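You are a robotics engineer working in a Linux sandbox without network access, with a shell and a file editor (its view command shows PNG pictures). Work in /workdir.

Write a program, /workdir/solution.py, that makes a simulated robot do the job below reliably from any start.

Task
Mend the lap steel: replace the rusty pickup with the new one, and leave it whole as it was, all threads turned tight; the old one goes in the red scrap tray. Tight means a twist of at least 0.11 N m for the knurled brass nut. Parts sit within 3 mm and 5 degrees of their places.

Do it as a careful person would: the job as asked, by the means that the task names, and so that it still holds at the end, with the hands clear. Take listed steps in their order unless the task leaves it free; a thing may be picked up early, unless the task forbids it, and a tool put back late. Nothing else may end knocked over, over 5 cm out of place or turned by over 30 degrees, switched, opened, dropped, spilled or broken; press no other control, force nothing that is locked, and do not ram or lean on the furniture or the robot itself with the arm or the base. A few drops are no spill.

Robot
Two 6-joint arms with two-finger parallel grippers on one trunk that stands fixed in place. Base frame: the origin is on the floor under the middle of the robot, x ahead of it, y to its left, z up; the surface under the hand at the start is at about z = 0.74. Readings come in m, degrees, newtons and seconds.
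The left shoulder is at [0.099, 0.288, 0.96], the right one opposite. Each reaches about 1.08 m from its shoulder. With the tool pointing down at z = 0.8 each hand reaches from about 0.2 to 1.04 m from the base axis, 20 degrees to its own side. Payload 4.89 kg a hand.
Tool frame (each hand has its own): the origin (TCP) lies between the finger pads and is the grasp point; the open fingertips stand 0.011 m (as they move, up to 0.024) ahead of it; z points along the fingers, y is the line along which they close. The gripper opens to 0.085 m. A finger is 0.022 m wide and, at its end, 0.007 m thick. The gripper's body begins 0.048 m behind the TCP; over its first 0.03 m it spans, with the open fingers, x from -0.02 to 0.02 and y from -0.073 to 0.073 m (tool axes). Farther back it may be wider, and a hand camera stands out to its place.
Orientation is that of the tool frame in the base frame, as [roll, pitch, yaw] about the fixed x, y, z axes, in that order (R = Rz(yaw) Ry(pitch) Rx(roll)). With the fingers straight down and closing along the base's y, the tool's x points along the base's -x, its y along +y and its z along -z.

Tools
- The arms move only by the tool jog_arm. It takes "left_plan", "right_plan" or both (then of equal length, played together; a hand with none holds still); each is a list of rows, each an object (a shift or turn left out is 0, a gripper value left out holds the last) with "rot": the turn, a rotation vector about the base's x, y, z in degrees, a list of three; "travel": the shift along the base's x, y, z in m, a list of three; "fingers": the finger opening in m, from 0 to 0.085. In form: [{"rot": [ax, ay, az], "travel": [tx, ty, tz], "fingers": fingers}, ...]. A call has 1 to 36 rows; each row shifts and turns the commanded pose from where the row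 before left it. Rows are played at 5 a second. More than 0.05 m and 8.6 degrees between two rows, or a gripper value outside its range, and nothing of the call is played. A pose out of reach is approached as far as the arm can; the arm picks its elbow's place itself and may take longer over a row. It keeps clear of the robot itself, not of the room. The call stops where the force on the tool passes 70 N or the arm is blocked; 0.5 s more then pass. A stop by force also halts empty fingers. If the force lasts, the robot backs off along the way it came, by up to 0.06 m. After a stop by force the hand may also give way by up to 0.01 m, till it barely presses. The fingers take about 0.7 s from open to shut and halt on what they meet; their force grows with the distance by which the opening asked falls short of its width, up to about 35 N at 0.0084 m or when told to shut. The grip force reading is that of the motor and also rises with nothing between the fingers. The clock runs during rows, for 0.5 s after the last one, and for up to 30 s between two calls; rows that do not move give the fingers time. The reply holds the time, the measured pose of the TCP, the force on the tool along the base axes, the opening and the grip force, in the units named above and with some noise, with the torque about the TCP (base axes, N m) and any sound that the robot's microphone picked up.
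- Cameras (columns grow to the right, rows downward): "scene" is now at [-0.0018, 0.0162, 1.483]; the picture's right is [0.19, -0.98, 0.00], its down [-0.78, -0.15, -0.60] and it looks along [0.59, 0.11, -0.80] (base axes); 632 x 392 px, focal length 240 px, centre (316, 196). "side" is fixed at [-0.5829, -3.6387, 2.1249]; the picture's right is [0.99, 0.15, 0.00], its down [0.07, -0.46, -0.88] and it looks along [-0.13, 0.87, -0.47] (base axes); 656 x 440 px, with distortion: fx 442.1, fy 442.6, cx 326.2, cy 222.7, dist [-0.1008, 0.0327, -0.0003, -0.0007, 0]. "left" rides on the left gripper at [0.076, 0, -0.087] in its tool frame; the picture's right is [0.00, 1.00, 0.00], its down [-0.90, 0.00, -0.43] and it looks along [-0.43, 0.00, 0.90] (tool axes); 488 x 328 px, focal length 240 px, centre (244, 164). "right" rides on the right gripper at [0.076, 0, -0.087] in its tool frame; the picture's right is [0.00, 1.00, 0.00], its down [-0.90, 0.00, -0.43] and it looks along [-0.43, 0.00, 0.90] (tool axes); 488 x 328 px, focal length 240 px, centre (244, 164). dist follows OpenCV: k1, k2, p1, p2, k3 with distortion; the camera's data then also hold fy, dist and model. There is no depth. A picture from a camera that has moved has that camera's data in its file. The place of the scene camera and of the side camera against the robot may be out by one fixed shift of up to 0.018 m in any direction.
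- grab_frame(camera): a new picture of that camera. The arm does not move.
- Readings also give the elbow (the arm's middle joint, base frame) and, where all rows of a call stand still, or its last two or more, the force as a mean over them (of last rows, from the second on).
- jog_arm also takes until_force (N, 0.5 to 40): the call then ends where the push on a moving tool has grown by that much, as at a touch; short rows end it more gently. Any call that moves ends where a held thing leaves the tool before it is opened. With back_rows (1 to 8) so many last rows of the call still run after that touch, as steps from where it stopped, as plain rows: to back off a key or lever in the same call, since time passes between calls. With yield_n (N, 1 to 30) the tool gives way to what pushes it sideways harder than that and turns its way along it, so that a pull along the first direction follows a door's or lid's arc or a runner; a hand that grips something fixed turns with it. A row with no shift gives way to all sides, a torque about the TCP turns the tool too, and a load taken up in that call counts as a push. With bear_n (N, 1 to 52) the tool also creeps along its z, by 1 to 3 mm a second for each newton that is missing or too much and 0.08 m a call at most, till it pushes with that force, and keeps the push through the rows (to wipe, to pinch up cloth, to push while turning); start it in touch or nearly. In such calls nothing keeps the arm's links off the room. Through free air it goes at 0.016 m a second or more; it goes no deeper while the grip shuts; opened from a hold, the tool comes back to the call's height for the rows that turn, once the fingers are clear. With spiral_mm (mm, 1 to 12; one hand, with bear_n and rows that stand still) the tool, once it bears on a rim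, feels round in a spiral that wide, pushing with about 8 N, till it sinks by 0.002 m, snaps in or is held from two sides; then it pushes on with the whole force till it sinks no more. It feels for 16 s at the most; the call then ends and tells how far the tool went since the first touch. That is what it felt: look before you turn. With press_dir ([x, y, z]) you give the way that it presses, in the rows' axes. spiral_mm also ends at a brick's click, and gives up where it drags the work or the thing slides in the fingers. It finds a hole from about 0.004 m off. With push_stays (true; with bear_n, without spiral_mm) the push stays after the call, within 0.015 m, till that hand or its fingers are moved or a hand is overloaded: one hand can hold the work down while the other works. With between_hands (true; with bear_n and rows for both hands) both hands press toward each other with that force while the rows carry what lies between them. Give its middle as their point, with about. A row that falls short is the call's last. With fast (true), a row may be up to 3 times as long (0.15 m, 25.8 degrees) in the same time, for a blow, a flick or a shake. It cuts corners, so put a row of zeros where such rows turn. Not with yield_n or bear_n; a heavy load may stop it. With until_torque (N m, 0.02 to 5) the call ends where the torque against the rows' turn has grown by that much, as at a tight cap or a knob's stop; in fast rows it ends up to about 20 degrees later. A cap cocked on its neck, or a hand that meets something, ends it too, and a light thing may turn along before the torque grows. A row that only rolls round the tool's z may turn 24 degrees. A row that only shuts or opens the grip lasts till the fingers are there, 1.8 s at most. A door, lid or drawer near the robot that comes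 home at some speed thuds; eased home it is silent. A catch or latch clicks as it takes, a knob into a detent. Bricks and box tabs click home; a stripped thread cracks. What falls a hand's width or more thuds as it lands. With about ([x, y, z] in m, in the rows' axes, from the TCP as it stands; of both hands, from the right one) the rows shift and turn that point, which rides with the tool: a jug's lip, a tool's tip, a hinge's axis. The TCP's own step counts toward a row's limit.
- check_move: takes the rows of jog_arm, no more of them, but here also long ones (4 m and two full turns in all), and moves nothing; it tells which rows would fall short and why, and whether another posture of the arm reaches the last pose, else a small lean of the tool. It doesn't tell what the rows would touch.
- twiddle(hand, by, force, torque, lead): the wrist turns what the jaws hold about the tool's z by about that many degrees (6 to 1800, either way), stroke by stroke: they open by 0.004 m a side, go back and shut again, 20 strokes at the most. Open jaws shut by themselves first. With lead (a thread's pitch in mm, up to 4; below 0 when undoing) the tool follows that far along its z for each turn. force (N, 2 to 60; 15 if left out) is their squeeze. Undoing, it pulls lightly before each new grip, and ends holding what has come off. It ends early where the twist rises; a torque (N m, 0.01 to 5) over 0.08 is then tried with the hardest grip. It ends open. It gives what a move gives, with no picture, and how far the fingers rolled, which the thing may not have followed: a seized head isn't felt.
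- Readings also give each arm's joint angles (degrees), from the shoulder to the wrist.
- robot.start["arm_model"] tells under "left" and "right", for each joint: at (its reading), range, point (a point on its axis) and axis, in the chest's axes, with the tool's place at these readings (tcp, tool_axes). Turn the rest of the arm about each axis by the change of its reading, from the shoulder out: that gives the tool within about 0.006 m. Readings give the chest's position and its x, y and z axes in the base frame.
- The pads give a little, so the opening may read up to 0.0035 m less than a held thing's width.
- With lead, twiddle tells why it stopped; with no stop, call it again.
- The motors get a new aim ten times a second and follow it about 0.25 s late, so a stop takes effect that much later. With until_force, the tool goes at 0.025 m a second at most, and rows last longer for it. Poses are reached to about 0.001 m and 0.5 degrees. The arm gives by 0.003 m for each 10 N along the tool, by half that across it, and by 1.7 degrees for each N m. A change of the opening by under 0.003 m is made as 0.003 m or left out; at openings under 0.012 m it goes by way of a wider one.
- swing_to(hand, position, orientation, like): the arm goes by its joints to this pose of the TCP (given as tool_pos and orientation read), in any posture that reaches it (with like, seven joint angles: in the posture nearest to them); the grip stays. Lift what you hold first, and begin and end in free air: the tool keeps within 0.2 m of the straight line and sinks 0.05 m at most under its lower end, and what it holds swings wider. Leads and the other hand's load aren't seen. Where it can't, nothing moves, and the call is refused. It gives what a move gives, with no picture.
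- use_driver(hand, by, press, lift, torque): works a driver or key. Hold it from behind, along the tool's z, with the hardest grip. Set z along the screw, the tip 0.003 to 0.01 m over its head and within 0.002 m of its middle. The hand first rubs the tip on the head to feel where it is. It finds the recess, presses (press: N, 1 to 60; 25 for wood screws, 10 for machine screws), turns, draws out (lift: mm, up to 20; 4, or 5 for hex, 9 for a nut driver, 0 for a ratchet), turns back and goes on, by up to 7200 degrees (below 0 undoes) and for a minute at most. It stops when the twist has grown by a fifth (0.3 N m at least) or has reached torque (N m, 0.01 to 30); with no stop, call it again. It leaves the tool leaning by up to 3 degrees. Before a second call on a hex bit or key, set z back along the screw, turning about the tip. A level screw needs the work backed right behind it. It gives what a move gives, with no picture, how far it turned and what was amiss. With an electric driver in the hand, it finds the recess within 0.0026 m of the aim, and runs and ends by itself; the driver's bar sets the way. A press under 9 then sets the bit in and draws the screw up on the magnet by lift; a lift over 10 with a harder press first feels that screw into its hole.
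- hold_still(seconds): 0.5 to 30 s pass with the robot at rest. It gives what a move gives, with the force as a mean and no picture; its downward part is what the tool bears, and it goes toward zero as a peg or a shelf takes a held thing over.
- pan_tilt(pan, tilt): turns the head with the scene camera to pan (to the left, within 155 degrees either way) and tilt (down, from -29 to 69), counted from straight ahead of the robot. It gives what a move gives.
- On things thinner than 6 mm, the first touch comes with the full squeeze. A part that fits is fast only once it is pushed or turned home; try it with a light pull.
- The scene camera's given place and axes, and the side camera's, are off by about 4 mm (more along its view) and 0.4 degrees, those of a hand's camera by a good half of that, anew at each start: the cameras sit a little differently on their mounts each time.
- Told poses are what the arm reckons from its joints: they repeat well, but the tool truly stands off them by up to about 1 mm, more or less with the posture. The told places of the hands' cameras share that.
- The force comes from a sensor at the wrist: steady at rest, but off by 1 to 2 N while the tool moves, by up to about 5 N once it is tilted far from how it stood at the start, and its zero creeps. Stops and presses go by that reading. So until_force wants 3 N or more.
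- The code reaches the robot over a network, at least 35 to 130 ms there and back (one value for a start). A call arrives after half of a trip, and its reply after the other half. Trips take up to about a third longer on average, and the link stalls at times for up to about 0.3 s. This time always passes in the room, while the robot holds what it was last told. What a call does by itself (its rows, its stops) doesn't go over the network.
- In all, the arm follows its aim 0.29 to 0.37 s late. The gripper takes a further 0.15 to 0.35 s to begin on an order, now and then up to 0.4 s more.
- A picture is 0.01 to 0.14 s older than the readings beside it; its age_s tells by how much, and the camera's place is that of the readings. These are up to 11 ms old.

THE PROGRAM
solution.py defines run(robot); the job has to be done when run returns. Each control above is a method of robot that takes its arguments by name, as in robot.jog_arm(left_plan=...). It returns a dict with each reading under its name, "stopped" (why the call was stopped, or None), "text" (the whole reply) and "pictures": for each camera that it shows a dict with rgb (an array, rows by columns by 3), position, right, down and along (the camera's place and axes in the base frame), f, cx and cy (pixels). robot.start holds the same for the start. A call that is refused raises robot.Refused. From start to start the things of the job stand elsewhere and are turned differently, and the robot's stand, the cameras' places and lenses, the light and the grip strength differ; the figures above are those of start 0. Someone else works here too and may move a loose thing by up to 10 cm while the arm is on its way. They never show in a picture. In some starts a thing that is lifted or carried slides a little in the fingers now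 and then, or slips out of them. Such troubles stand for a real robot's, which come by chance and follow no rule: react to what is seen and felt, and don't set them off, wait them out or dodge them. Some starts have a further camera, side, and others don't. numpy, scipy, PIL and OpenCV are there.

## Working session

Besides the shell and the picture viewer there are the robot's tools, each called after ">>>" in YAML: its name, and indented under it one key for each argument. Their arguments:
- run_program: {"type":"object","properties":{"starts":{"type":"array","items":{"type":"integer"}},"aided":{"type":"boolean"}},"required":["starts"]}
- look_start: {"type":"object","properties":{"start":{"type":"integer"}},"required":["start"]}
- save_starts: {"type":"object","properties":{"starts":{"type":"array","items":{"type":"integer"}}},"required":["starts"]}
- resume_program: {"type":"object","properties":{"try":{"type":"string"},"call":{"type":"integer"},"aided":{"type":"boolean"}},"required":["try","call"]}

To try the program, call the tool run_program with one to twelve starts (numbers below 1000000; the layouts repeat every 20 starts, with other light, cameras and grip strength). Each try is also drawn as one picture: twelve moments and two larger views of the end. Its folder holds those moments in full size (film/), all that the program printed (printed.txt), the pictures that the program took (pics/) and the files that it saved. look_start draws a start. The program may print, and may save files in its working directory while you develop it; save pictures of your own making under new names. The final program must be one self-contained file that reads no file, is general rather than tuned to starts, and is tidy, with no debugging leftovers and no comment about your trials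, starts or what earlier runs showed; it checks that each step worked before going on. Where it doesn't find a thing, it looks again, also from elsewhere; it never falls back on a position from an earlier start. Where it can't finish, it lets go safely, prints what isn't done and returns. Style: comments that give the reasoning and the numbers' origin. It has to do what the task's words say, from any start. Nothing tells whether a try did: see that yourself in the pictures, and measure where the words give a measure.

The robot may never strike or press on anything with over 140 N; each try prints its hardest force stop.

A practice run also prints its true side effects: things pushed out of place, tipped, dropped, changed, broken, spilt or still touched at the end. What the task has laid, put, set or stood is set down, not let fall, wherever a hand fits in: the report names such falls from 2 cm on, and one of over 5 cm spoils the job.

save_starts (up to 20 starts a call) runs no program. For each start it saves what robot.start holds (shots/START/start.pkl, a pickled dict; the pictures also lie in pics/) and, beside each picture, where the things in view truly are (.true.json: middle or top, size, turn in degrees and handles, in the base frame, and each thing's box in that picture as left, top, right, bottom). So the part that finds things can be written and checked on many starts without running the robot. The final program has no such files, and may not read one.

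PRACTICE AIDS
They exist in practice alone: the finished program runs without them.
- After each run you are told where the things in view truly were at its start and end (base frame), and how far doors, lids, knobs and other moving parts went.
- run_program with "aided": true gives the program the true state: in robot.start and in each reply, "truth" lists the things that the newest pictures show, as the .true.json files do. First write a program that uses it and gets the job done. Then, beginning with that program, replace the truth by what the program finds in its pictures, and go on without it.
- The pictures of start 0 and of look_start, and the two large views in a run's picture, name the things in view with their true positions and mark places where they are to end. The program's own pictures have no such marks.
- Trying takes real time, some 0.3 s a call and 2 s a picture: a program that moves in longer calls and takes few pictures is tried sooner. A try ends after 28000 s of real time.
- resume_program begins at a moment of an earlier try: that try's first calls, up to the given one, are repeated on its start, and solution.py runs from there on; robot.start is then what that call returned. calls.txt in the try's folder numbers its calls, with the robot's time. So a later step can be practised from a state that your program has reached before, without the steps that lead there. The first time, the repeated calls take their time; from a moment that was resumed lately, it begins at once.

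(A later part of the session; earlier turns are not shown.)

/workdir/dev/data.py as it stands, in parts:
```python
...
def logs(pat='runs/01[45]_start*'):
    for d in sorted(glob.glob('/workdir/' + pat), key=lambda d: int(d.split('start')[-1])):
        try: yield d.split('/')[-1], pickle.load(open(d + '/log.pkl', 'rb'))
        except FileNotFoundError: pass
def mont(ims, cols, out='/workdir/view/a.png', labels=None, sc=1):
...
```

View /workdir/view/a.png

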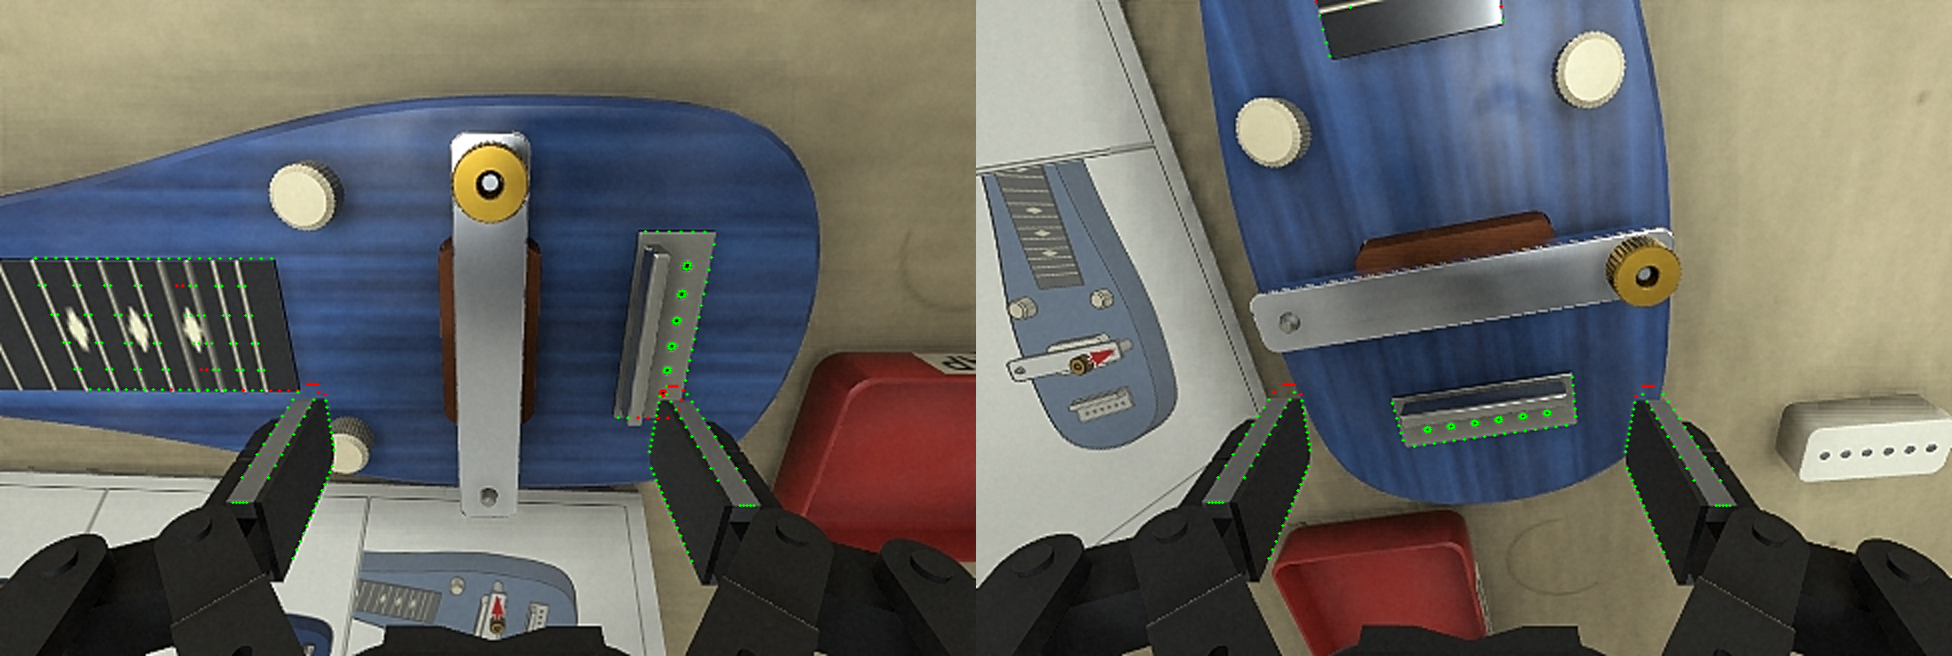

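```bash
cd /workdir && ls . dev runs | head -80 && cat dev/base.py && cat dev/aided.py
```

```text
.:
dev
pics
runs
shots
solution.py
start0
view

dev:
aided.py
ba.pkl
ba.py
base.py
data.py
mont.py
ortho0.py
slides.py
vis0.py

runs:
002_start0
003_start0
004_start0
005_start0
006_start0
007_start0
008_start2
009_start2
010_start0
011_start0
012_start0
013_start0
014_start1
014_start2
014_start3
014_start4
014_start5
014_start6
015_start10
015_start11
015_start12
015_start13
015_start14
015_start15
015_start16
015_start17
015_start18
015_start7
015_start8
015_start9
import numpy as np, cv2, pickle
from scipy.spatial.transform import Rotation as Rot

def down(yaw=0.0, pitch=0.0):
    return Rot.from_euler('z', yaw, degrees=True) * Rot.from_euler('y', pitch, degrees=True) * Rot.from_euler('xyz', [180, 0, 180], degrees=True)

class Arm:
    def __init__(s, robot, side):
        s.robot, s.side, s.r = robot, side, robot.start
    def g(s, k): return s.r[f'{s.side}_{k}']
    @property
    def pos(s): return np.array(s.g('tool_pos'))
    @property
    def rot(s): return Rot.from_euler('xyz', s.g('orientation'), degrees=True)
    def show(s, tag=''):
        r = s.r
        extra = [l for l in r['text'].split('\n') if not l.startswith(('left_', 'right_', 'chest', 'head', 'time', 'left joints', 'right joints'))]
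        print(f"{tag} t={r['time']} p={s.g('tool_pos')} o={s.g('orientation')} F={s.g('ft_force')} T={s.g('wrist_torque')} w={s.g('width')} g={s.g('gripper_force')} {[e[:(20 if e.startswith('stopped in row') and 'changed by' in e else 250)] for e in extra]}")
    def jog(s, rows, tag='jog', **kw):
        s.r = s.robot.jog_arm(**{f'{s.side}_plan': rows}, **kw)
        s.show(tag)
        return s.r
    def move(s, p=None, R=None, fingers=None, step=0.04, turn=8.0, still=0, **kw):
        d = np.zeros(3) if p is None else np.asarray(p) - s.pos
        w = np.zeros(3) if R is None else (R * s.rot.inv()).as_rotvec(degrees=True)
        n = max(1, int(np.ceil(max(np.linalg.norm(d) / step, np.linalg.norm(w) / turn))))
        row = {'travel': (d / n).tolist(), 'rot': (w / n).tolist()}
        if fingers is not None: row['fingers'] = fingers
        rows = [row] * n + [{}] * still
        while rows:
            s.jog(rows[:36], 'move', **kw); rows = rows[36:]
            if s.r['stopped']: break
        return s.r
    def grip(s, w, n=1):
        return s.jog([{'fingers': w}] * n, 'grip')
    def pic(s, cam=None):
        cam = cam or s.side
        r = s.robot.grab_frame(camera=cam)
        return r['pictures'][cam]
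    def call(s, name, **kw):
        s.r = getattr(s.robot, name)(**kw); s.show(name); return s.r
def truth(robot, cam='left', names=('new pickup','hand rest','knurled brass nut','rusty pickup','lap steel guitar')):
    r = robot.grab_frame(camera=cam)
    print('    ', '; '.join(f"{t['name'].split()[0]} {t.get('centre')} {t.get('yaw')} {t.get('tilt')}" for t in r['truth'] if t['name'] in names))
    return {t['name']: t for t in r['truth']}
def touch(A, depth, force=4, step=0.001):
    n = int(np.ceil(depth / step))
    return A.jog([{'travel': [0, 0, -depth / n]}] * n, 'touch', until_force=force)
LOG = []
def run(robot):
    try:
        job(robot)
    finally:
        pickle.dump(LOG, open('log.pkl', 'wb'))
def job(robot):
    R = Arm(robot, 'right'); L = Arm(robot, 'left')
    show = L.show
    def quiet(tag=''):
        odd = [l for l in L.r['text'].split('\n') if not l.startswith(('left_', 'right_', 'chest', 'head', 'time', 'left joints', 'right joints'))]
        if tag not in ('move', 'grip') or odd: show(tag)
    L.show = quiet
    W = {t['name']: t for t in robot.start['truth']}
    def see(tag):
        r = robot.grab_frame(camera='left')
        W.update({t['name']: t for t in r['truth']})
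        LOG.append(dict(tag=tag, pic=r['pictures']['left'], pos=L.pos, ori=L.g('orientation'), width=L.g('width'), truth=r['truth']))
    def see_all():
        r = robot.grab_frame(camera='scene')
        W.update({t['name']: t for t in r['truth']})
        LOG.append(dict(tag='scene', pic=r['pictures']['scene'], pos=L.pos, ori=L.g('orientation'), width=L.g('width'), truth=r['truth']))
    C = lambda n: np.array(W[n]['centre'])
    up = lambda p, z: [p[0], p[1], z]
    def fine(p, Rr):
        L.move(p, Rr)
        d = np.round((np.array(p) - L.pos) * 1000) / 1000
        if d.any() and not L.r['stopped']: L.jog([{'travel': d.tolist()}], 'move')
    def inhand(n, tag):
        see(tag + ' ' + n)
        print(f'   {tag} {n}: in hand', np.round(L.rot.inv().apply(C(n) - L.pos) * 1000, 1), 'tilt', W[n]['tilt'], 'w', L.g('width'), 'g', L.g('gripper_force'), 'at', W[n]['centre'], W[n]['yaw'])
        return L.g('width') > 0.01
    def pick(n, dz, w):
        for k in range(4):
            c = C(n)
            yaw = 0 if 'nut' in n else (W[n]['yaw'] + 180) % 180 - 90
            L.move(up(L.pos, 0.86)); L.move(up(c, 0.86), down(yaw), fingers=0.085); see('above ' + n)
            if np.linalg.norm(C(n) - c) > 0.003: print('MOVED', n, c, C(n), W[n]['yaw']); continue
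            fine(up(c, c[2] + dz + 0.025), down(yaw)); L.grip(w + 0.014); see('near ' + n)
            if np.linalg.norm(C(n) - c) > 0.003: print('MOVED2', n, c, C(n), W[n]['yaw']); continue
            L.move(L.pos - [0, 0, 0.025]); L.grip(0.0)
            if inhand(n, 'gripped'): return
    def carry(n, p, yaw=0):
        L.move(L.pos + [0, 0, 0.015], step=0.004)
        if not inhand(n, 'raised'): return False
        L.move(up(L.pos, 0.86))
        if not inhand(n, 'lifted'): return False
        L.move(up(p, 0.86), down(yaw))
        return inhand(n, 'carried')
    def lower(n, p, gap, w, seat=False):
        off = L.pos - C(n)
        fine(np.array(p) + off + [0, 0, gap], None)
        if not inhand(n, 'over'): return False
        touch(L, gap + 0.006)
        if seat and L.pos[2] - off[2] > p[2] + 0.002:
            L.jog([{}] * 5, 'spiral', bear_n=5, spiral_mm=4)
        if not inhand(n, 'down'): return False
        if w:
            L.grip(w + 0.012); L.move(L.pos + [0, 0, 0.025]); see('left ' + n); L.move(up(L.pos, 0.86), fingers=0.085); see('after ' + n)
        return True
    def transfer(n, dz, w, target, gap, seat=False, held=False, keep=False, yaw=0):
        for k in range(3):
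            if not held: pick(n, dz, w)
            held = False
            if carry(n, target(), yaw) and lower(n, target(), gap, 0 if keep else w, seat): return
            L.call('hold_still', seconds=1); L.move(up(L.pos, 0.92), fingers=0.085); see('lost ' + n); see_all()
            print('LOST', n, W[n])
        raise RuntimeError(n)
    R.move([0.45, -0.40, 1.08])
    see_all()
    rest = C('hand rest'); nut = C('knurled brass nut')
    for d, yaw, pitch in [([0, 0, 0.16], 0, 0), ([0, 0, 0.05], 0, 0), ([0, 0.02, 0.06], 80, 0), ([0, 0.0, 0.06], 0, -25), ([0, -0.02, 0.06], -80, 0)]:
        L.move(rest + d, down(yaw, pitch)); see('calib')
    N, H, O, P = 'knurled brass nut', 'hand rest', 'rusty pickup', 'new pickup'
    L.move(up(nut, 0.86), down(), fingers=0.036); see('near ' + N); fine(up(nut, 0.8275), down())
    for i in range(6):
        r = L.call('twiddle', hand='left', by=-1800, force=25, torque=0.4, lead=-1.0)
        if r['stopped']: break
    inhand(N, 'off')
    spots = [rest + [-0.17, y, 0] for y in (0.0, -0.1, 0.1, -0.2, 0.2)]
    spots = [s for s in spots if np.linalg.norm((s - C(P))[:2]) > 0.12]
    transfer(N, 0.022, 0.02, lambda: up(spots[0], 0.7455), 0.012, held=True)
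    transfer(H, 0.021, 0.022, lambda: up(spots[1], 0.745), 0.012)
    transfer(O, 0.025, 0.034, lambda: up(C('red scrap tray'), 0.755), 0.012)
    seat = lambda: C('lap steel guitar') + [0, 0.211, 0]
    transfer(P, 0.025, 0.034, lambda: up(seat(), 0.777), 0.016, True)
    transfer(H, 0.021, 0.022, lambda: up(seat(), 0.796), 0.018, True)
    transfer(N, 0.022, 0.02, lambda: up(seat() - [0.058, 0, 0], 0.812), 0.008, True, keep=True)
    L.jog([{'rot': [0, 0, -20]}] * 9, 'turn', bear_n=3)
    L.jog([{'travel': [0, 0, 0.0005]}] * 8, 'pull', until_force=5)
    for i in range(5):
        r = L.call('twiddle', hand='left', by=1800, force=15, torque=0.08, lead=1.0)
        if r['stopped']: break
    inhand(N, 'run down')
    L.move(up(L.pos, 0.86)); L.move(up(rest, 0.86), down(-10 if L.g('joint angles')[6] < 20 else 10), fingers=0.085); see('end')
```

```bash
cd /workdir && cat dev/data.py dev/ortho0.py dev/vis0.py dev/ba.py; nproc; free -g
```

```text
import pickle, glob, numpy as np, cv2
def logs(pat='runs/01[45]_start*'):
    for d in sorted(glob.glob('/workdir/' + pat), key=lambda d: int(d.split('start')[-1])):
        try: yield d.split('/')[-1], pickle.load(open(d + '/log.pkl', 'rb'))
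        except FileNotFoundError: pass
def mont(ims, cols, out='/workdir/view/a.png', labels=None, sc=1):
    ims = [cv2.resize(np.ascontiguousarray(i[..., ::-1]), None, fx=sc, fy=sc, interpolation=cv2.INTER_CUBIC if sc >= 1 else cv2.INTER_AREA) for i in ims]
    for k, i in enumerate(ims):
        if labels: cv2.putText(i, str(labels[k]), (3, 12), 0, 0.42, (0, 255, 255), 1)
    H = max(i.shape[0] for i in ims); W = max(i.shape[1] for i in ims)
    ims = [np.pad(i, ((0, H - i.shape[0]), (0, W - i.shape[1]), (0, 0))) for i in ims]
    while len(ims) % cols: ims.append(ims[0] * 0)
    cv2.imwrite(out, np.vstack([np.hstack(ims[k:k + cols]) for k in range(0, len(ims), cols)]))
from data import *
def ortho(p, x0, x1, y0, y1, z, res):
    X, Y = np.meshgrid(np.arange(x0, x1, res), np.arange(y0, y1, res), indexing='ij')
    P = np.stack([X, Y, np.full_like(X, z)], -1) - p['position']
    d = P @ p['along']
    return cv2.remap(p['rgb'], (p['cx'] + p['f'] * (P @ p['right']) / d - .5).astype('f4'), (p['cy'] + p['f'] * (P @ p['down']) / d - .5).astype('f4'), cv2.INTER_CUBIC)
if __name__ == '__main__':
    n, L = list(logs('runs/015_start15'))[0]
    e = [e for e in L if e['tag'] == 'calib'][0]
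    e2 = [e for e in L if e['tag'] == 'above rusty pickup'][0]
    res = 0.00025
    out = []
    for e, y0, y1 in ((e2, -0.19, 0.13),):
        im = ortho(e['pic'], 0.575 - 0.09, 0.575 + 0.09, 0.05 + y0, 0.05 + y1, 0.778, res)
        for k in range(0, im.shape[1], 40):
            im[::4, k] = 255
            if k % 80 == 0: cv2.putText(im, str(round(y0 * 1000 + k / 4)), (k, 12), 0, 0.4, (255, 255, 0))
        for k in range(0, im.shape[0], 40):
            im[k, ::4] = 255; cv2.putText(im, str(round(-90 + k / 4)), (0, k), 0, 0.4, (255, 255, 0))
        out.append(im)
    e = [e for e in L if e['tag'] == 'above new pickup'][0]
    f = cv2.resize((255 * (e['pic']['rgb'][185:325, 80:200] / 255.) ** 0.6).astype('u1'), None, fx=5, fy=5, interpolation=cv2.INTER_CUBIC)
    from scipy.spatial.transform import Rotation as Rot
    R = Rot.from_euler('xyz', e['ori'], degrees=True); p = e['pic']
    print(R.inv().apply(p['position'] - e['pos']), R.inv().apply([p['right'], p['down'], p['along']]))
    for x in (-.011, .011):
        for y in (-.04265, -.04965):
            for z in (0.0112, 0.0112 - 0.0375):
                P = R.apply([x, y, z]) + e['pos'] - p['position']; d = P @ p['along']
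                u, v = p['cx'] + p['f'] * (P @ p['right']) / d, p['cy'] + p['f'] * (P @ p['down']) / d
                cv2.circle(f, (int((u - 80) * 5), int((v - 185) * 5)), 3, (255, 0, 0), -1)
    cv2.imwrite('../view/a.png', np.hstack([out[0][:700], f])[..., ::-1])
    M = []
    for n, L in logs():
        M.append(np.mean([np.r_[Rot.from_euler('xyz', e['ori'], degrees=True).inv().apply(np.array([e['pic']['position'] - e['pos'], e['pic']['along']])).ravel()] for e in L if e['tag'] != 'scene'], 0))
    print(np.mean(M, 0), np.std(M, 0))
import numpy as np, cv2
from scipy.spatial.transform import Rotation as Rot
def frame(p=(0, 0, 0), R=None):
    T = np.eye(4); T[:3, 3] = p
    if R is not None: T[:3, :3] = R
    return T
def small(v): return frame(v[:3], Rot.from_rotvec(v[3:]).as_matrix())
def apply(T, P): return P @ T[:3, :3].T + T[:3, 3]
inv = np.linalg.inv
MOUNT = frame([0.0755, 0, -0.0878], Rot.from_matrix(np.array([[0, 1, 0], [-.9026, 0, -.4304], [-.4304, 0, .9026]]).T).as_matrix())
class View:
    def __init__(s, p):
        s.rgb = p['rgb']; s.f = p['f']; s.c = np.array([p['cx'], p['cy']]) - 0.5
        s.cam = frame(p['position'], Rot.from_matrix(np.array([p['right'], p['down'], p['along']]).T).as_matrix())
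        s.tool = s.cam @ inv(MOUNT)
        s.img = cv2.GaussianBlur(p['rgb'].astype('f4'), (0, 0), 0.6)
    def pix(s, Pc): return s.c + s.f * Pc[..., :2] / Pc[..., 2:]
# edges: rows of x y z, nx ny nz (outward), polarity (+1 inside brighter)
def line(a, b, n, pol=0, k=8):
    t = (np.arange(k) + .5)[:, None] / k
    return np.c_[np.array(a) * (1 - t) + np.array(b) * t, np.tile(np.subtract(b, a) / np.linalg.norm(np.subtract(b, a)), (k, 1)), np.tile(n, (k, 1)), np.full(k, pol)]
def circle(c, r, pol=0, k=12):
    a = np.arange(k) * 2 * np.pi / k
    n = np.c_[np.cos(a), np.sin(a), 0 * a]
    return np.c_[c + r * n, -n[:, 1], n[:, 0], 0 * a, n, np.full(k, pol)]
def measure(v, Tc, E, reach):
    P = apply(Tc, E[:, :3]); u = v.pix(P)
    t = v.pix(apply(Tc, E[:, :3] + 1e-4 * E[:, 3:6])) - u; t /= np.linalg.norm(t, axis=1)[:, None]
    n = np.c_[-t[:, 1], t[:, 0]]
    n *= np.sign(((v.pix(apply(Tc, E[:, :3] + 1e-4 * E[:, 6:9])) - u) * n).sum(1))[:, None]
    s = np.arange(-reach - 1, reach + 1.01, 0.5)
    prof = 0
    for a in (-1, 0, 1):
        m = (u[:, None] + a * t[:, None] + s[None, :, None] * n[:, None]).astype('f4')
        prof = prof + cv2.remap(v.img, m, None, cv2.INTER_CUBIC, borderMode=cv2.BORDER_REPLICATE) / 3
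    g = prof[:, :-2] - prof[:, 2:]
    mag = np.sqrt((g ** 2).mean(2))
    ok = (mag[:, 1:-1] >= mag[:, :-2]) & (mag[:, 1:-1] > mag[:, 2:]) & (g.mean(2)[:, 1:-1] * E[:, 9:] >= 0)
    sc = ok * mag[:, 1:-1] * np.exp(-0.5 * (s[2:-2] / reach) ** 2 * 2)
    j = sc.argmax(1) + 1; i = np.arange(len(E))
    a, b, c = mag[i, j - 1], mag[i, j], mag[i, j + 1]
    off = s[j + 1] + 0.25 * (a - c) / np.minimum(a - 2 * b + c, -1e-6)
    H, W = v.rgb.shape[:2]
    good = (sc.max(1) > 0) & (b > 4) & (u[:, 0] > 3) & (u[:, 0] < W - 4) & (u[:, 1] > 3) & (u[:, 1] < H - 4)
    return u + np.where(good, off, 0)[:, None] * n, n, good * np.minimum(b / 12, 1)
def draw(v, Tc, E, meas=None, sc=3, im=None):
    if im is None: im = cv2.resize(v.rgb, None, fx=sc, fy=sc, interpolation=cv2.INTER_CUBIC)
    for k, u in enumerate(v.pix(apply(Tc, E[:, :3]))):
        cv2.circle(im, tuple(np.round(((u + .5) * sc - .5) * 8).astype(int).tolist()), 8, (0, 255, 0) if meas is None or meas[2][k] > 0 else (255, 0, 0), -1, cv2.LINE_AA, 3)
    return im
from data import *; from vis0 import *
import sys
from scipy.optimize import least_squares
np.set_printoptions(precision=2, suppress=True, linewidth=200)
S0 = dict(bx=37, by0=48, by1=74, bz=38, hy=66, hd=10.3, hr=1.6, fx=26, fx2=26, fy=-72, fz=38.5, fw=0.8, fzz=38.5, pw=11, pi=42.65, pt=6.5, tip=11.2, pl=37.5)
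S0.update({f'f{i}': y for i, y in enumerate([-85.5, -93.7, -102.5, -111.7, -121.5, -132, -142.8, -154.5])})
FIX = ('tip',)
def guitar(s):
    g = type('o', (), s); E = []
    for k in (-1, 1):
        E.append(line([k * g.bx, g.by0 + 2, g.bz], [k * g.bx, g.by1 - 2, g.bz], [k, 0, 0], 0, 6))
        E.append(line([k * g.fx, -74, g.fz], [k * g.fx2, -160, g.fz], [k, 0, 0], -1, 24))
    E.append(line([-g.bx + 2, g.by1, g.bz], [g.bx - 2, g.by1, g.bz], [0, 1, 0], 0, 16))
    for i in range(6): E.append(circle(np.array([(i - 2.5) * g.hd, g.hy, g.bz]), g.hr, -1, 8))
    for i in range(8):
        for k in (-1, 1): E.append(line([-23, s[f'f{i}'] + k * g.fw, g.fzz], [23, s[f'f{i}'] + k * g.fw, g.fzz], [0, k, 0], 1, 4))
    E = np.vstack(E); E[:, :3] /= 1000; return E
def fingers(s):
    g = type('o', (), s); E = []
    for k in (-1, 1):
        a, b = k * g.pi, k * (g.pi + g.pt)
        E += [line([g.pw, a + k, g.tip], [g.pw, b - k, g.tip], [0, 0, 1], -1, 6), line([g.pw - 2, a, g.tip], [-g.pw + 2, a, g.tip], [0, -k, 0], -1, 10),
              line([-g.pw, a, g.tip - 2], [-g.pw, a, g.tip - 33], [0, -k, 0], -1, 14), line([g.pw, a, g.tip - 2], [g.pw, a, g.tip - 35], [0, -k, 0], 0, 10),
              line([g.pw, b, g.tip - 2], [g.pw, b, g.tip - 35], [0, k, 0], 0, 10), line([g.pw, a + k, g.tip - g.pl], [g.pw, b - k, g.tip - g.pl], [0, 0, -1], 0, 5)]
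    E = np.vstack(E); E[:, :3] /= 1000; return E
FM = np.zeros((328, 488), 'u1'); cv2.fillPoly(FM, [np.array([[0, 265], [100, 235], [135, 192], [172, 192], [176, 240], [165, 328], [0, 328]])], 1); FM |= FM[:, ::-1]
if __name__ == '__main__':
    useA = len(sys.argv) > 1
    D = []
    for n, L in logs():
        c = [e for e in L if e['tag'] == 'calib']
        r = [t for t in c[0]['truth'] if t['name'] == 'hand rest'][0]['centre']
        V = [View(e['pic']) for e in c]
        if useA:
            for v, e in zip(V, c): v.tool = frame(e['pos'], Rot.from_euler('xyz', e['ori'], degrees=True).as_matrix())
        D.append((n, V, frame([r[0], r[1], 0.74])))
    keys = [k for k in S0 if k not in FIX]; S = dict(S0)
    X = np.zeros((len(D), 12))
    U = np.array([1e-3] * 3 + [np.pi / 180] * 3)
    def poses(d, x):
        M = MOUNT @ small(x[:6] * U)
        return [inv(v.tool @ M) @ d[2] @ small(x[6:] * U) for v in d[1]], inv(M)
    def res(d, x, EG, EF, ms):
        Tg, Tf = poses(d, x); r = []
        for v, T, (mg, mf) in zip(d[1], Tg, ms):
            r += [((v.pix(apply(T, EG[:, :3])) - mg[0]) * mg[1]).sum(1) * mg[2], ((v.pix(apply(Tf, EF[:, :3])) - mf[0]) * mf[1]).sum(1) * mf[2]]
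        return np.concatenate(r)
    for it, reach in enumerate([9, 9, 6, 6, 4, 4, 3, 3, 3, 2, 2, 2, 2, 2, 2, 2]):
        EG, EF = guitar(S), fingers(S)
        dE = [(guitar({**S, k: S[k] + .01}), fingers({**S, k: S[k] + .01})) for k in keys]
        ns = len(keys); A = np.zeros((ns + X.size,) * 2); B = np.zeros(len(A)); MS = []; rr = []
        for i, d in enumerate(D):
            Tg, Tf = poses(d, X[i]); ms = []
            for v, T in zip(d[1], Tg):
                mg = list(measure(v, T, EG, reach)); u = np.clip(mg[0].astype(int), 0, [487, 327]); mg[2] = mg[2] * (1 - FM[u[:, 1], u[:, 0]])
                if it < 3: mg[2][-64:] = 0
                ms.append((mg, measure(v, Tf, EF, reach)))
            MS.append(ms)
            r = res(d, X[i], EG, EF, ms); rr.append(r)
            J = np.array([(res(d, X[i], a, b, ms) - r) / .01 for a, b in dE] + [(res(d, X[i] + .01 * e, EG, EF, ms) - r) / .01 for e in np.eye(12)]).T
            w = 1 / (1 + (r / (0.2 * reach)) ** 2)
            idx = np.r_[np.arange(ns), ns + 12 * i + np.arange(12)]
            A[np.ix_(idx, idx)] += J.T @ (J * w[:, None]); B[idx] -= J.T @ (w * r)
            pr = 1 / np.array([3, 3, 3, .3, .3, .3, .7, .7, .7, .05, .05, .05]) ** 2
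            A[idx[ns:], idx[ns:]] += pr; B[idx[ns:]] -= pr * X[i]
        A[range(ns), range(ns)] += 1e7 if it < 3 else 0.01
        dx = np.linalg.solve(A, B); X += dx[ns:].reshape(X.shape)
        for k, v in zip(keys, dx): S[k] += v
    r = np.concatenate(rr); print('median abs res', np.median(np.abs(r[r != 0])))
    print({k: round(float(v), 2) for k, v in S.items()})
    for d, x, r in zip(D, X, rr):
        if not useA: print(d[0], MOUNT[:3, :3] @ x[:3], x[3:], np.median(np.abs(r[r != 0])).round(2))
    print(X.mean(0), X.std(0))
    if not useA:
        pickle.dump((S, {d[0]: (MOUNT @ small(x[:6] * U), x[6:9] / 1000) for d, x in zip(D, X)}), open('ba.pkl', 'wb'))
        Tg, Tf = poses(D[14], X[14])
        mont([draw(v, Tf, EF, m[1], 2, draw(v, T, EG, m[0], 2)) for v, T, m in zip(D[14][1], Tg, MS[14])][1:3], 2)
2
               total        used        free      shared  buff/cache   available
Mem:               3           0           2           0           0           3
Swap:              0           0           0
```

```bash
cd /workdir/dev && python -c "
from data import *
n,L=list(logs('runs/015_start15'))[0]
print([e['tag'] for e in L])
c=[e for e in L if e['tag'] in('calib','scene')]
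mont([e['pic']['rgb'] for e in c],3,labels=[e['tag'] for e in c])
"
```

```text
['scene', 'calib', 'calib', 'calib', 'calib', 'calib', 'near knurled brass nut', 'off knurled brass nut', 'raised knurled brass nut', 'lifted knurled brass nut', 'carried knurled brass nut', 'over knurled brass nut', 'down knurled brass nut', 'left knurled brass nut', 'after knurled brass nut', 'above hand rest', 'near hand rest', 'gripped hand rest', 'raised hand rest', 'lifted hand rest', 'carried hand rest', 'over hand rest', 'down hand rest', 'left hand rest', 'after hand rest', 'above rusty pickup', 'near rusty pickup', 'gripped rusty pickup', 'raised rusty pickup', 'lifted rusty pickup', 'carried rusty pickup', 'over rusty pickup', 'down rusty pickup', 'left rusty pickup', 'after rusty pickup', 'above new pickup', 'near new pickup', 'gripped new pickup', 'raised new pickup', 'lifted new pickup', 'carried new pickup', 'over new pickup', 'down new pickup', 'left new pickup', 'after new pickup', 'above hand rest', 'near hand rest', 'gripped hand rest', 'raised hand rest', 'lifted hand rest', 'carried hand rest', 'over hand rest', 'down hand rest', 'left hand rest', 'after hand rest', 'above knurled brass nut', 'near knurled brass nut', 'gripped knurled brass nut', 'raised knurled brass nut', 'lifted knurled brass nut', 'carried knurled brass nut', 'over knurled brass nut', 'down knurled brass nut', 'run down knurled brass nut', 'end']
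```

View /workdir/view/a.png

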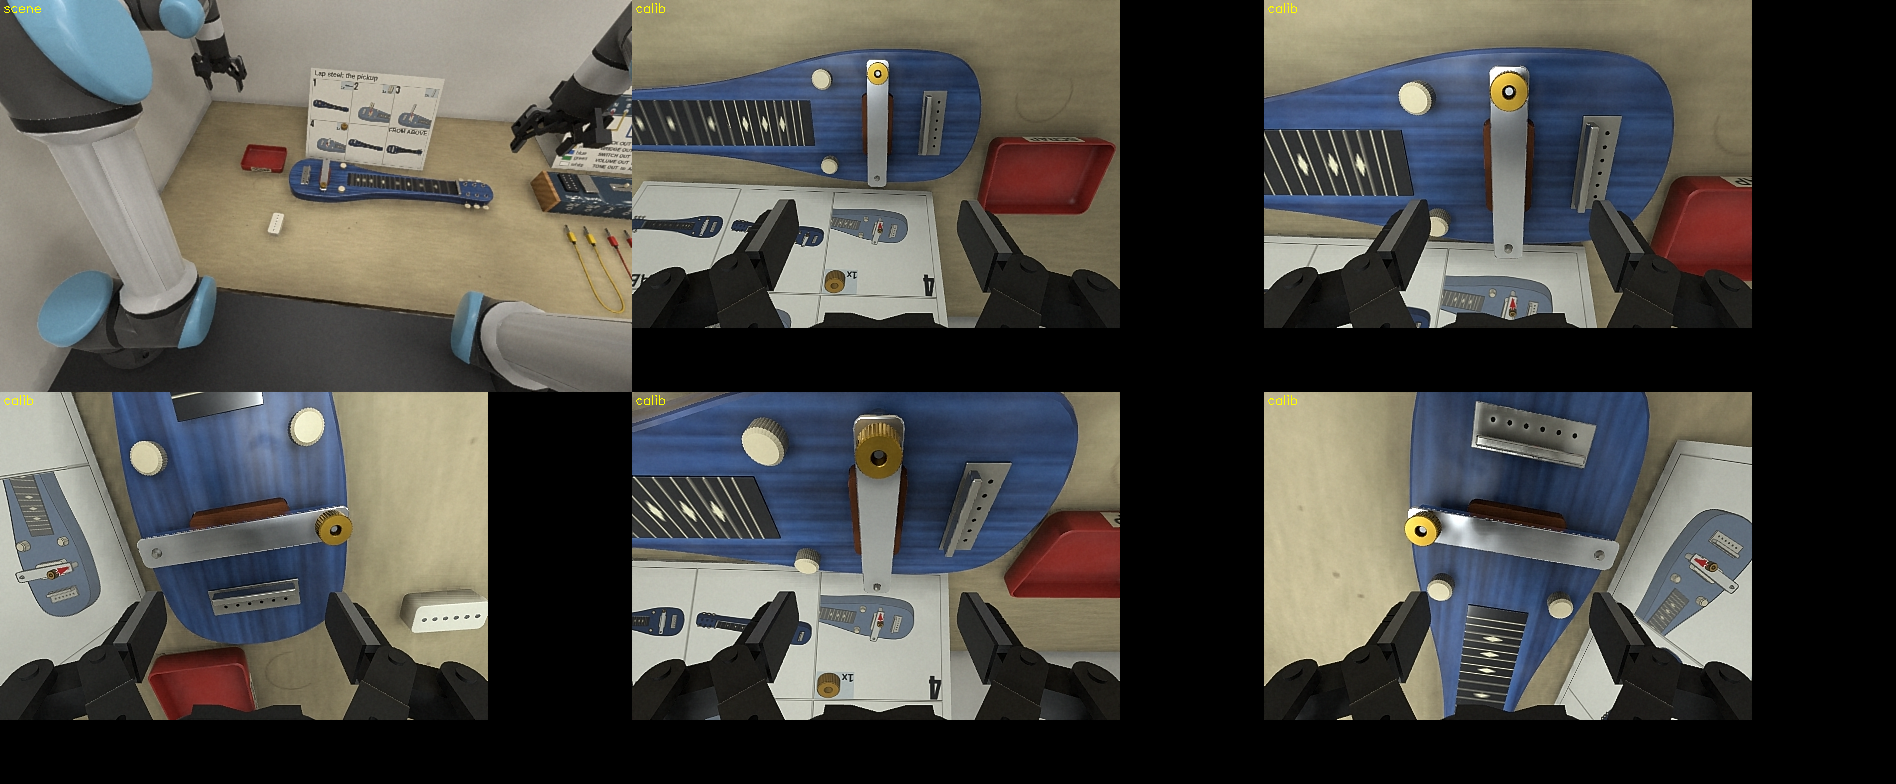

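```bash
cd /workdir/dev && python -c "
from data import *
n,L=list(logs('runs/015_start15'))[0]
idx=[6,10,16,17,26,33,35,36,37,40,41,44,45,46,47,51,54,56,57,61]
c=[L[i] for i in idx]
mont([e['pic']['rgb'] for e in c],4,labels=[e['tag'] for e in c])
"
```

```text
(no output)
```

View /workdir/view/a.png

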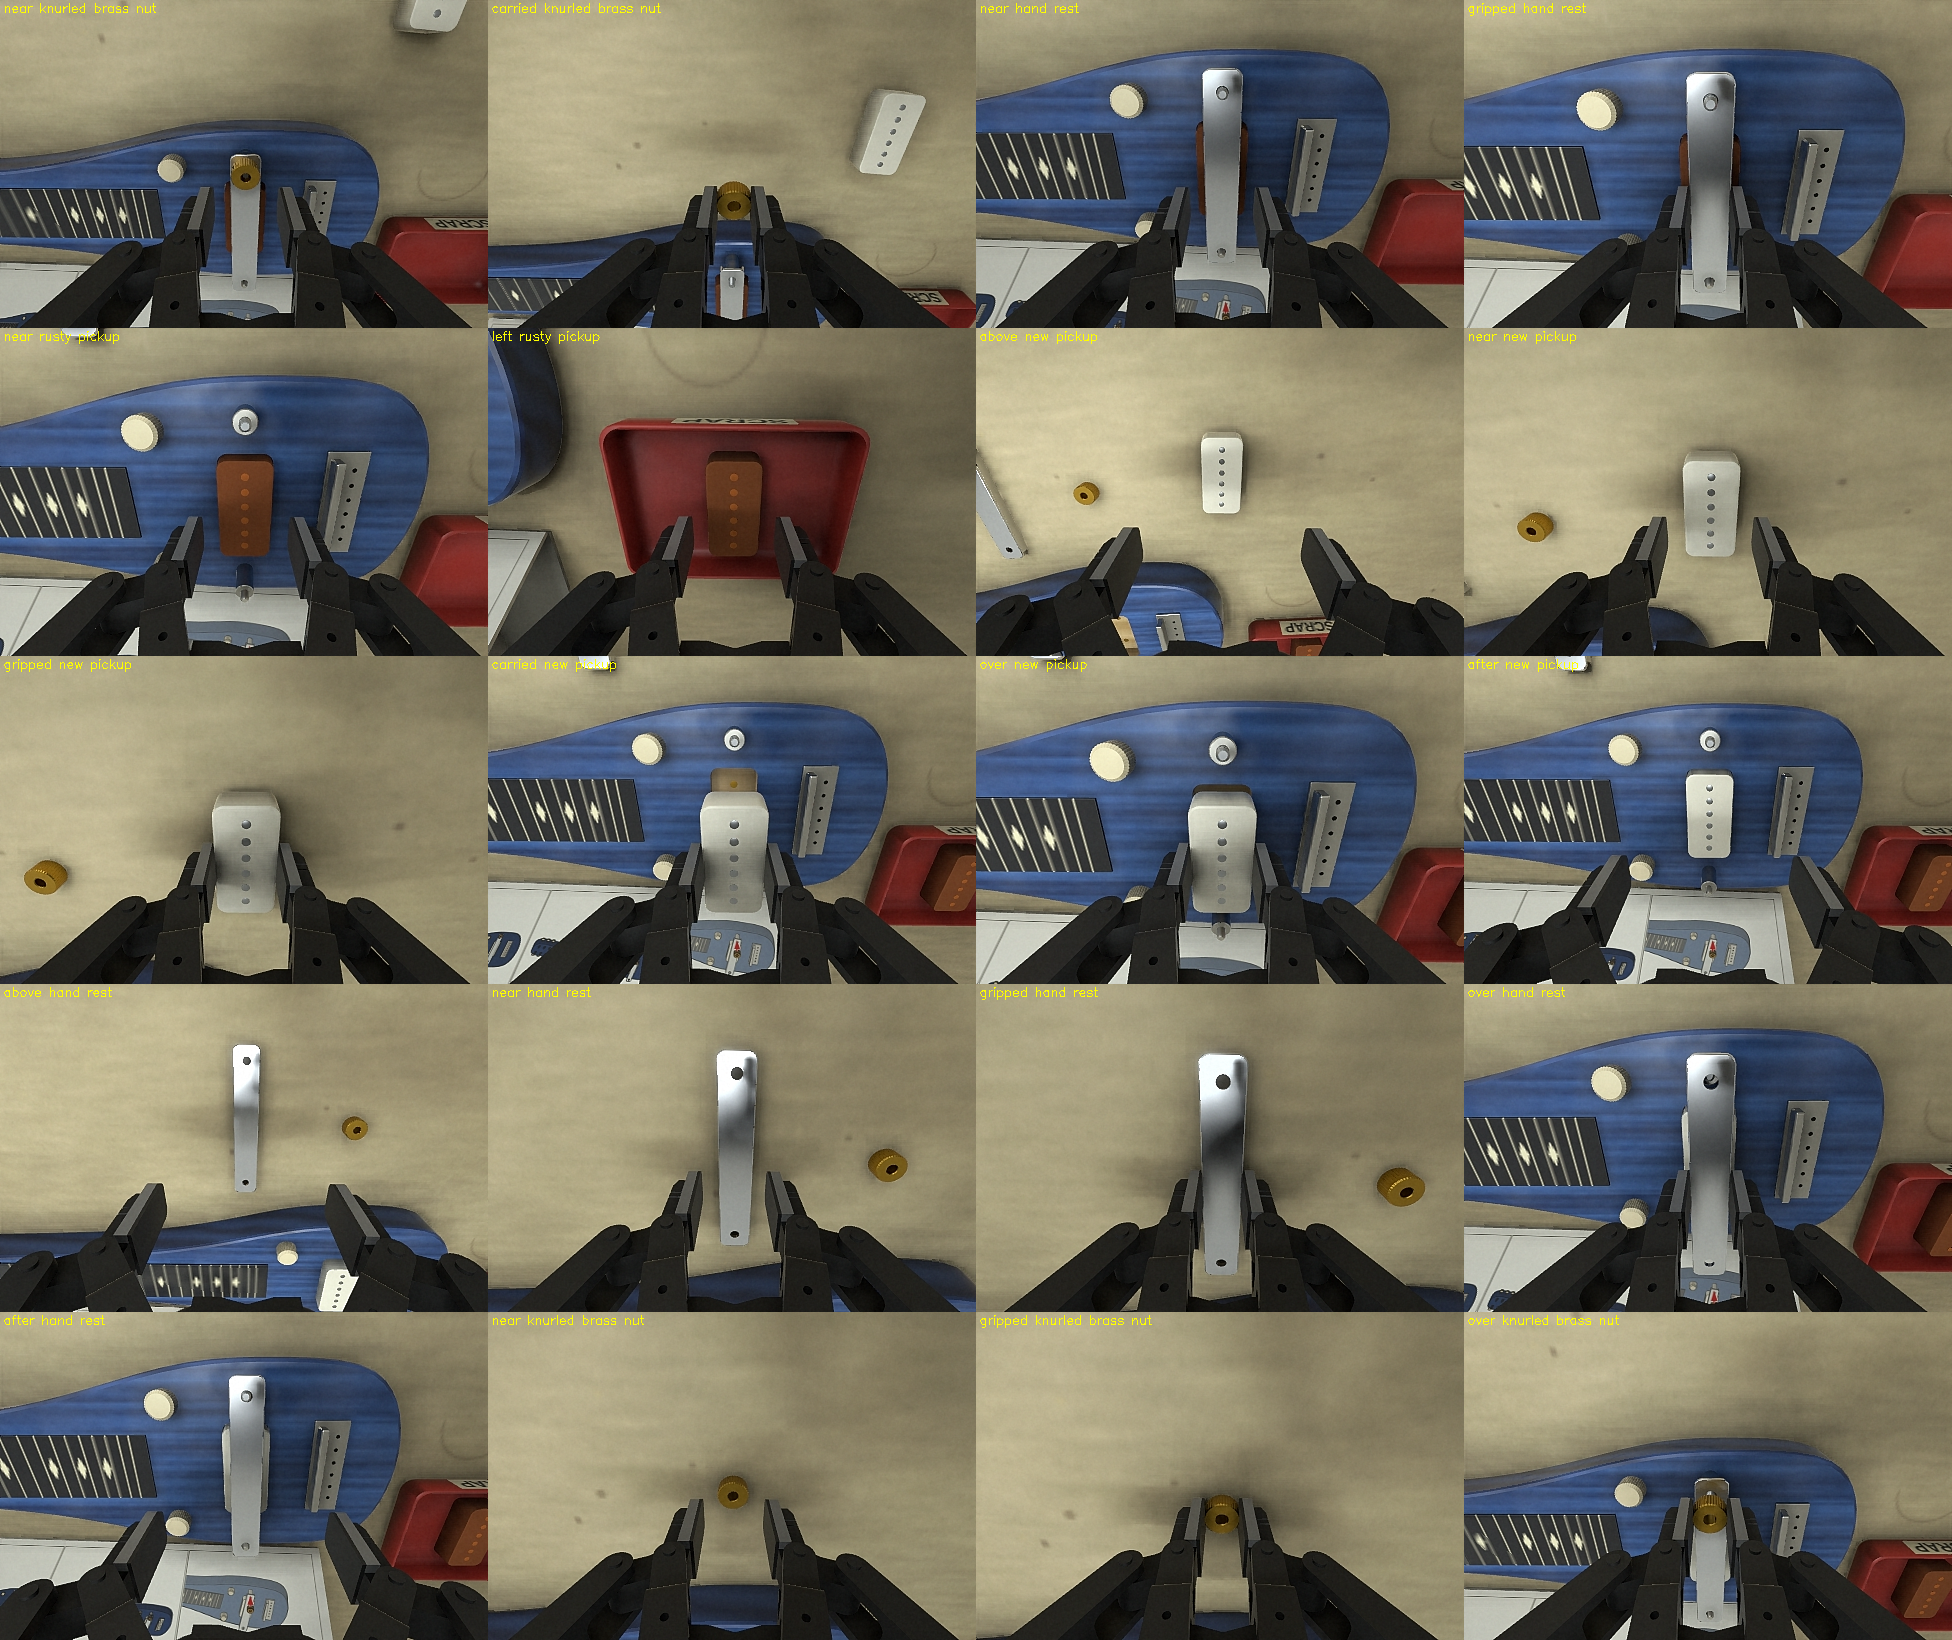

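```bash
cd /workdir/dev && python -c "
from data import *
out=[]
for pat in ('runs/015_start15','runs/014_start5'):
    n,L=list(logs(pat))[0]
    g=lambda t,k=-1:[e for e in L if e['tag']==t][k]['pic']['rgb']
    G=lambda a:(255*(a/255.)**0.6).astype('u1')
    out+=[G(g('above new pickup')[185:285,95:195]),g('near new pickup')[115:235,195:295],g('gripped knurled brass nut')[160:260,195:295],g('near knurled brass nut')[130:230,195:295],g('carried hand rest')[55:155,195:295]]
mont(out,5,sc=3.8)
"
```

```text
(no output)
```

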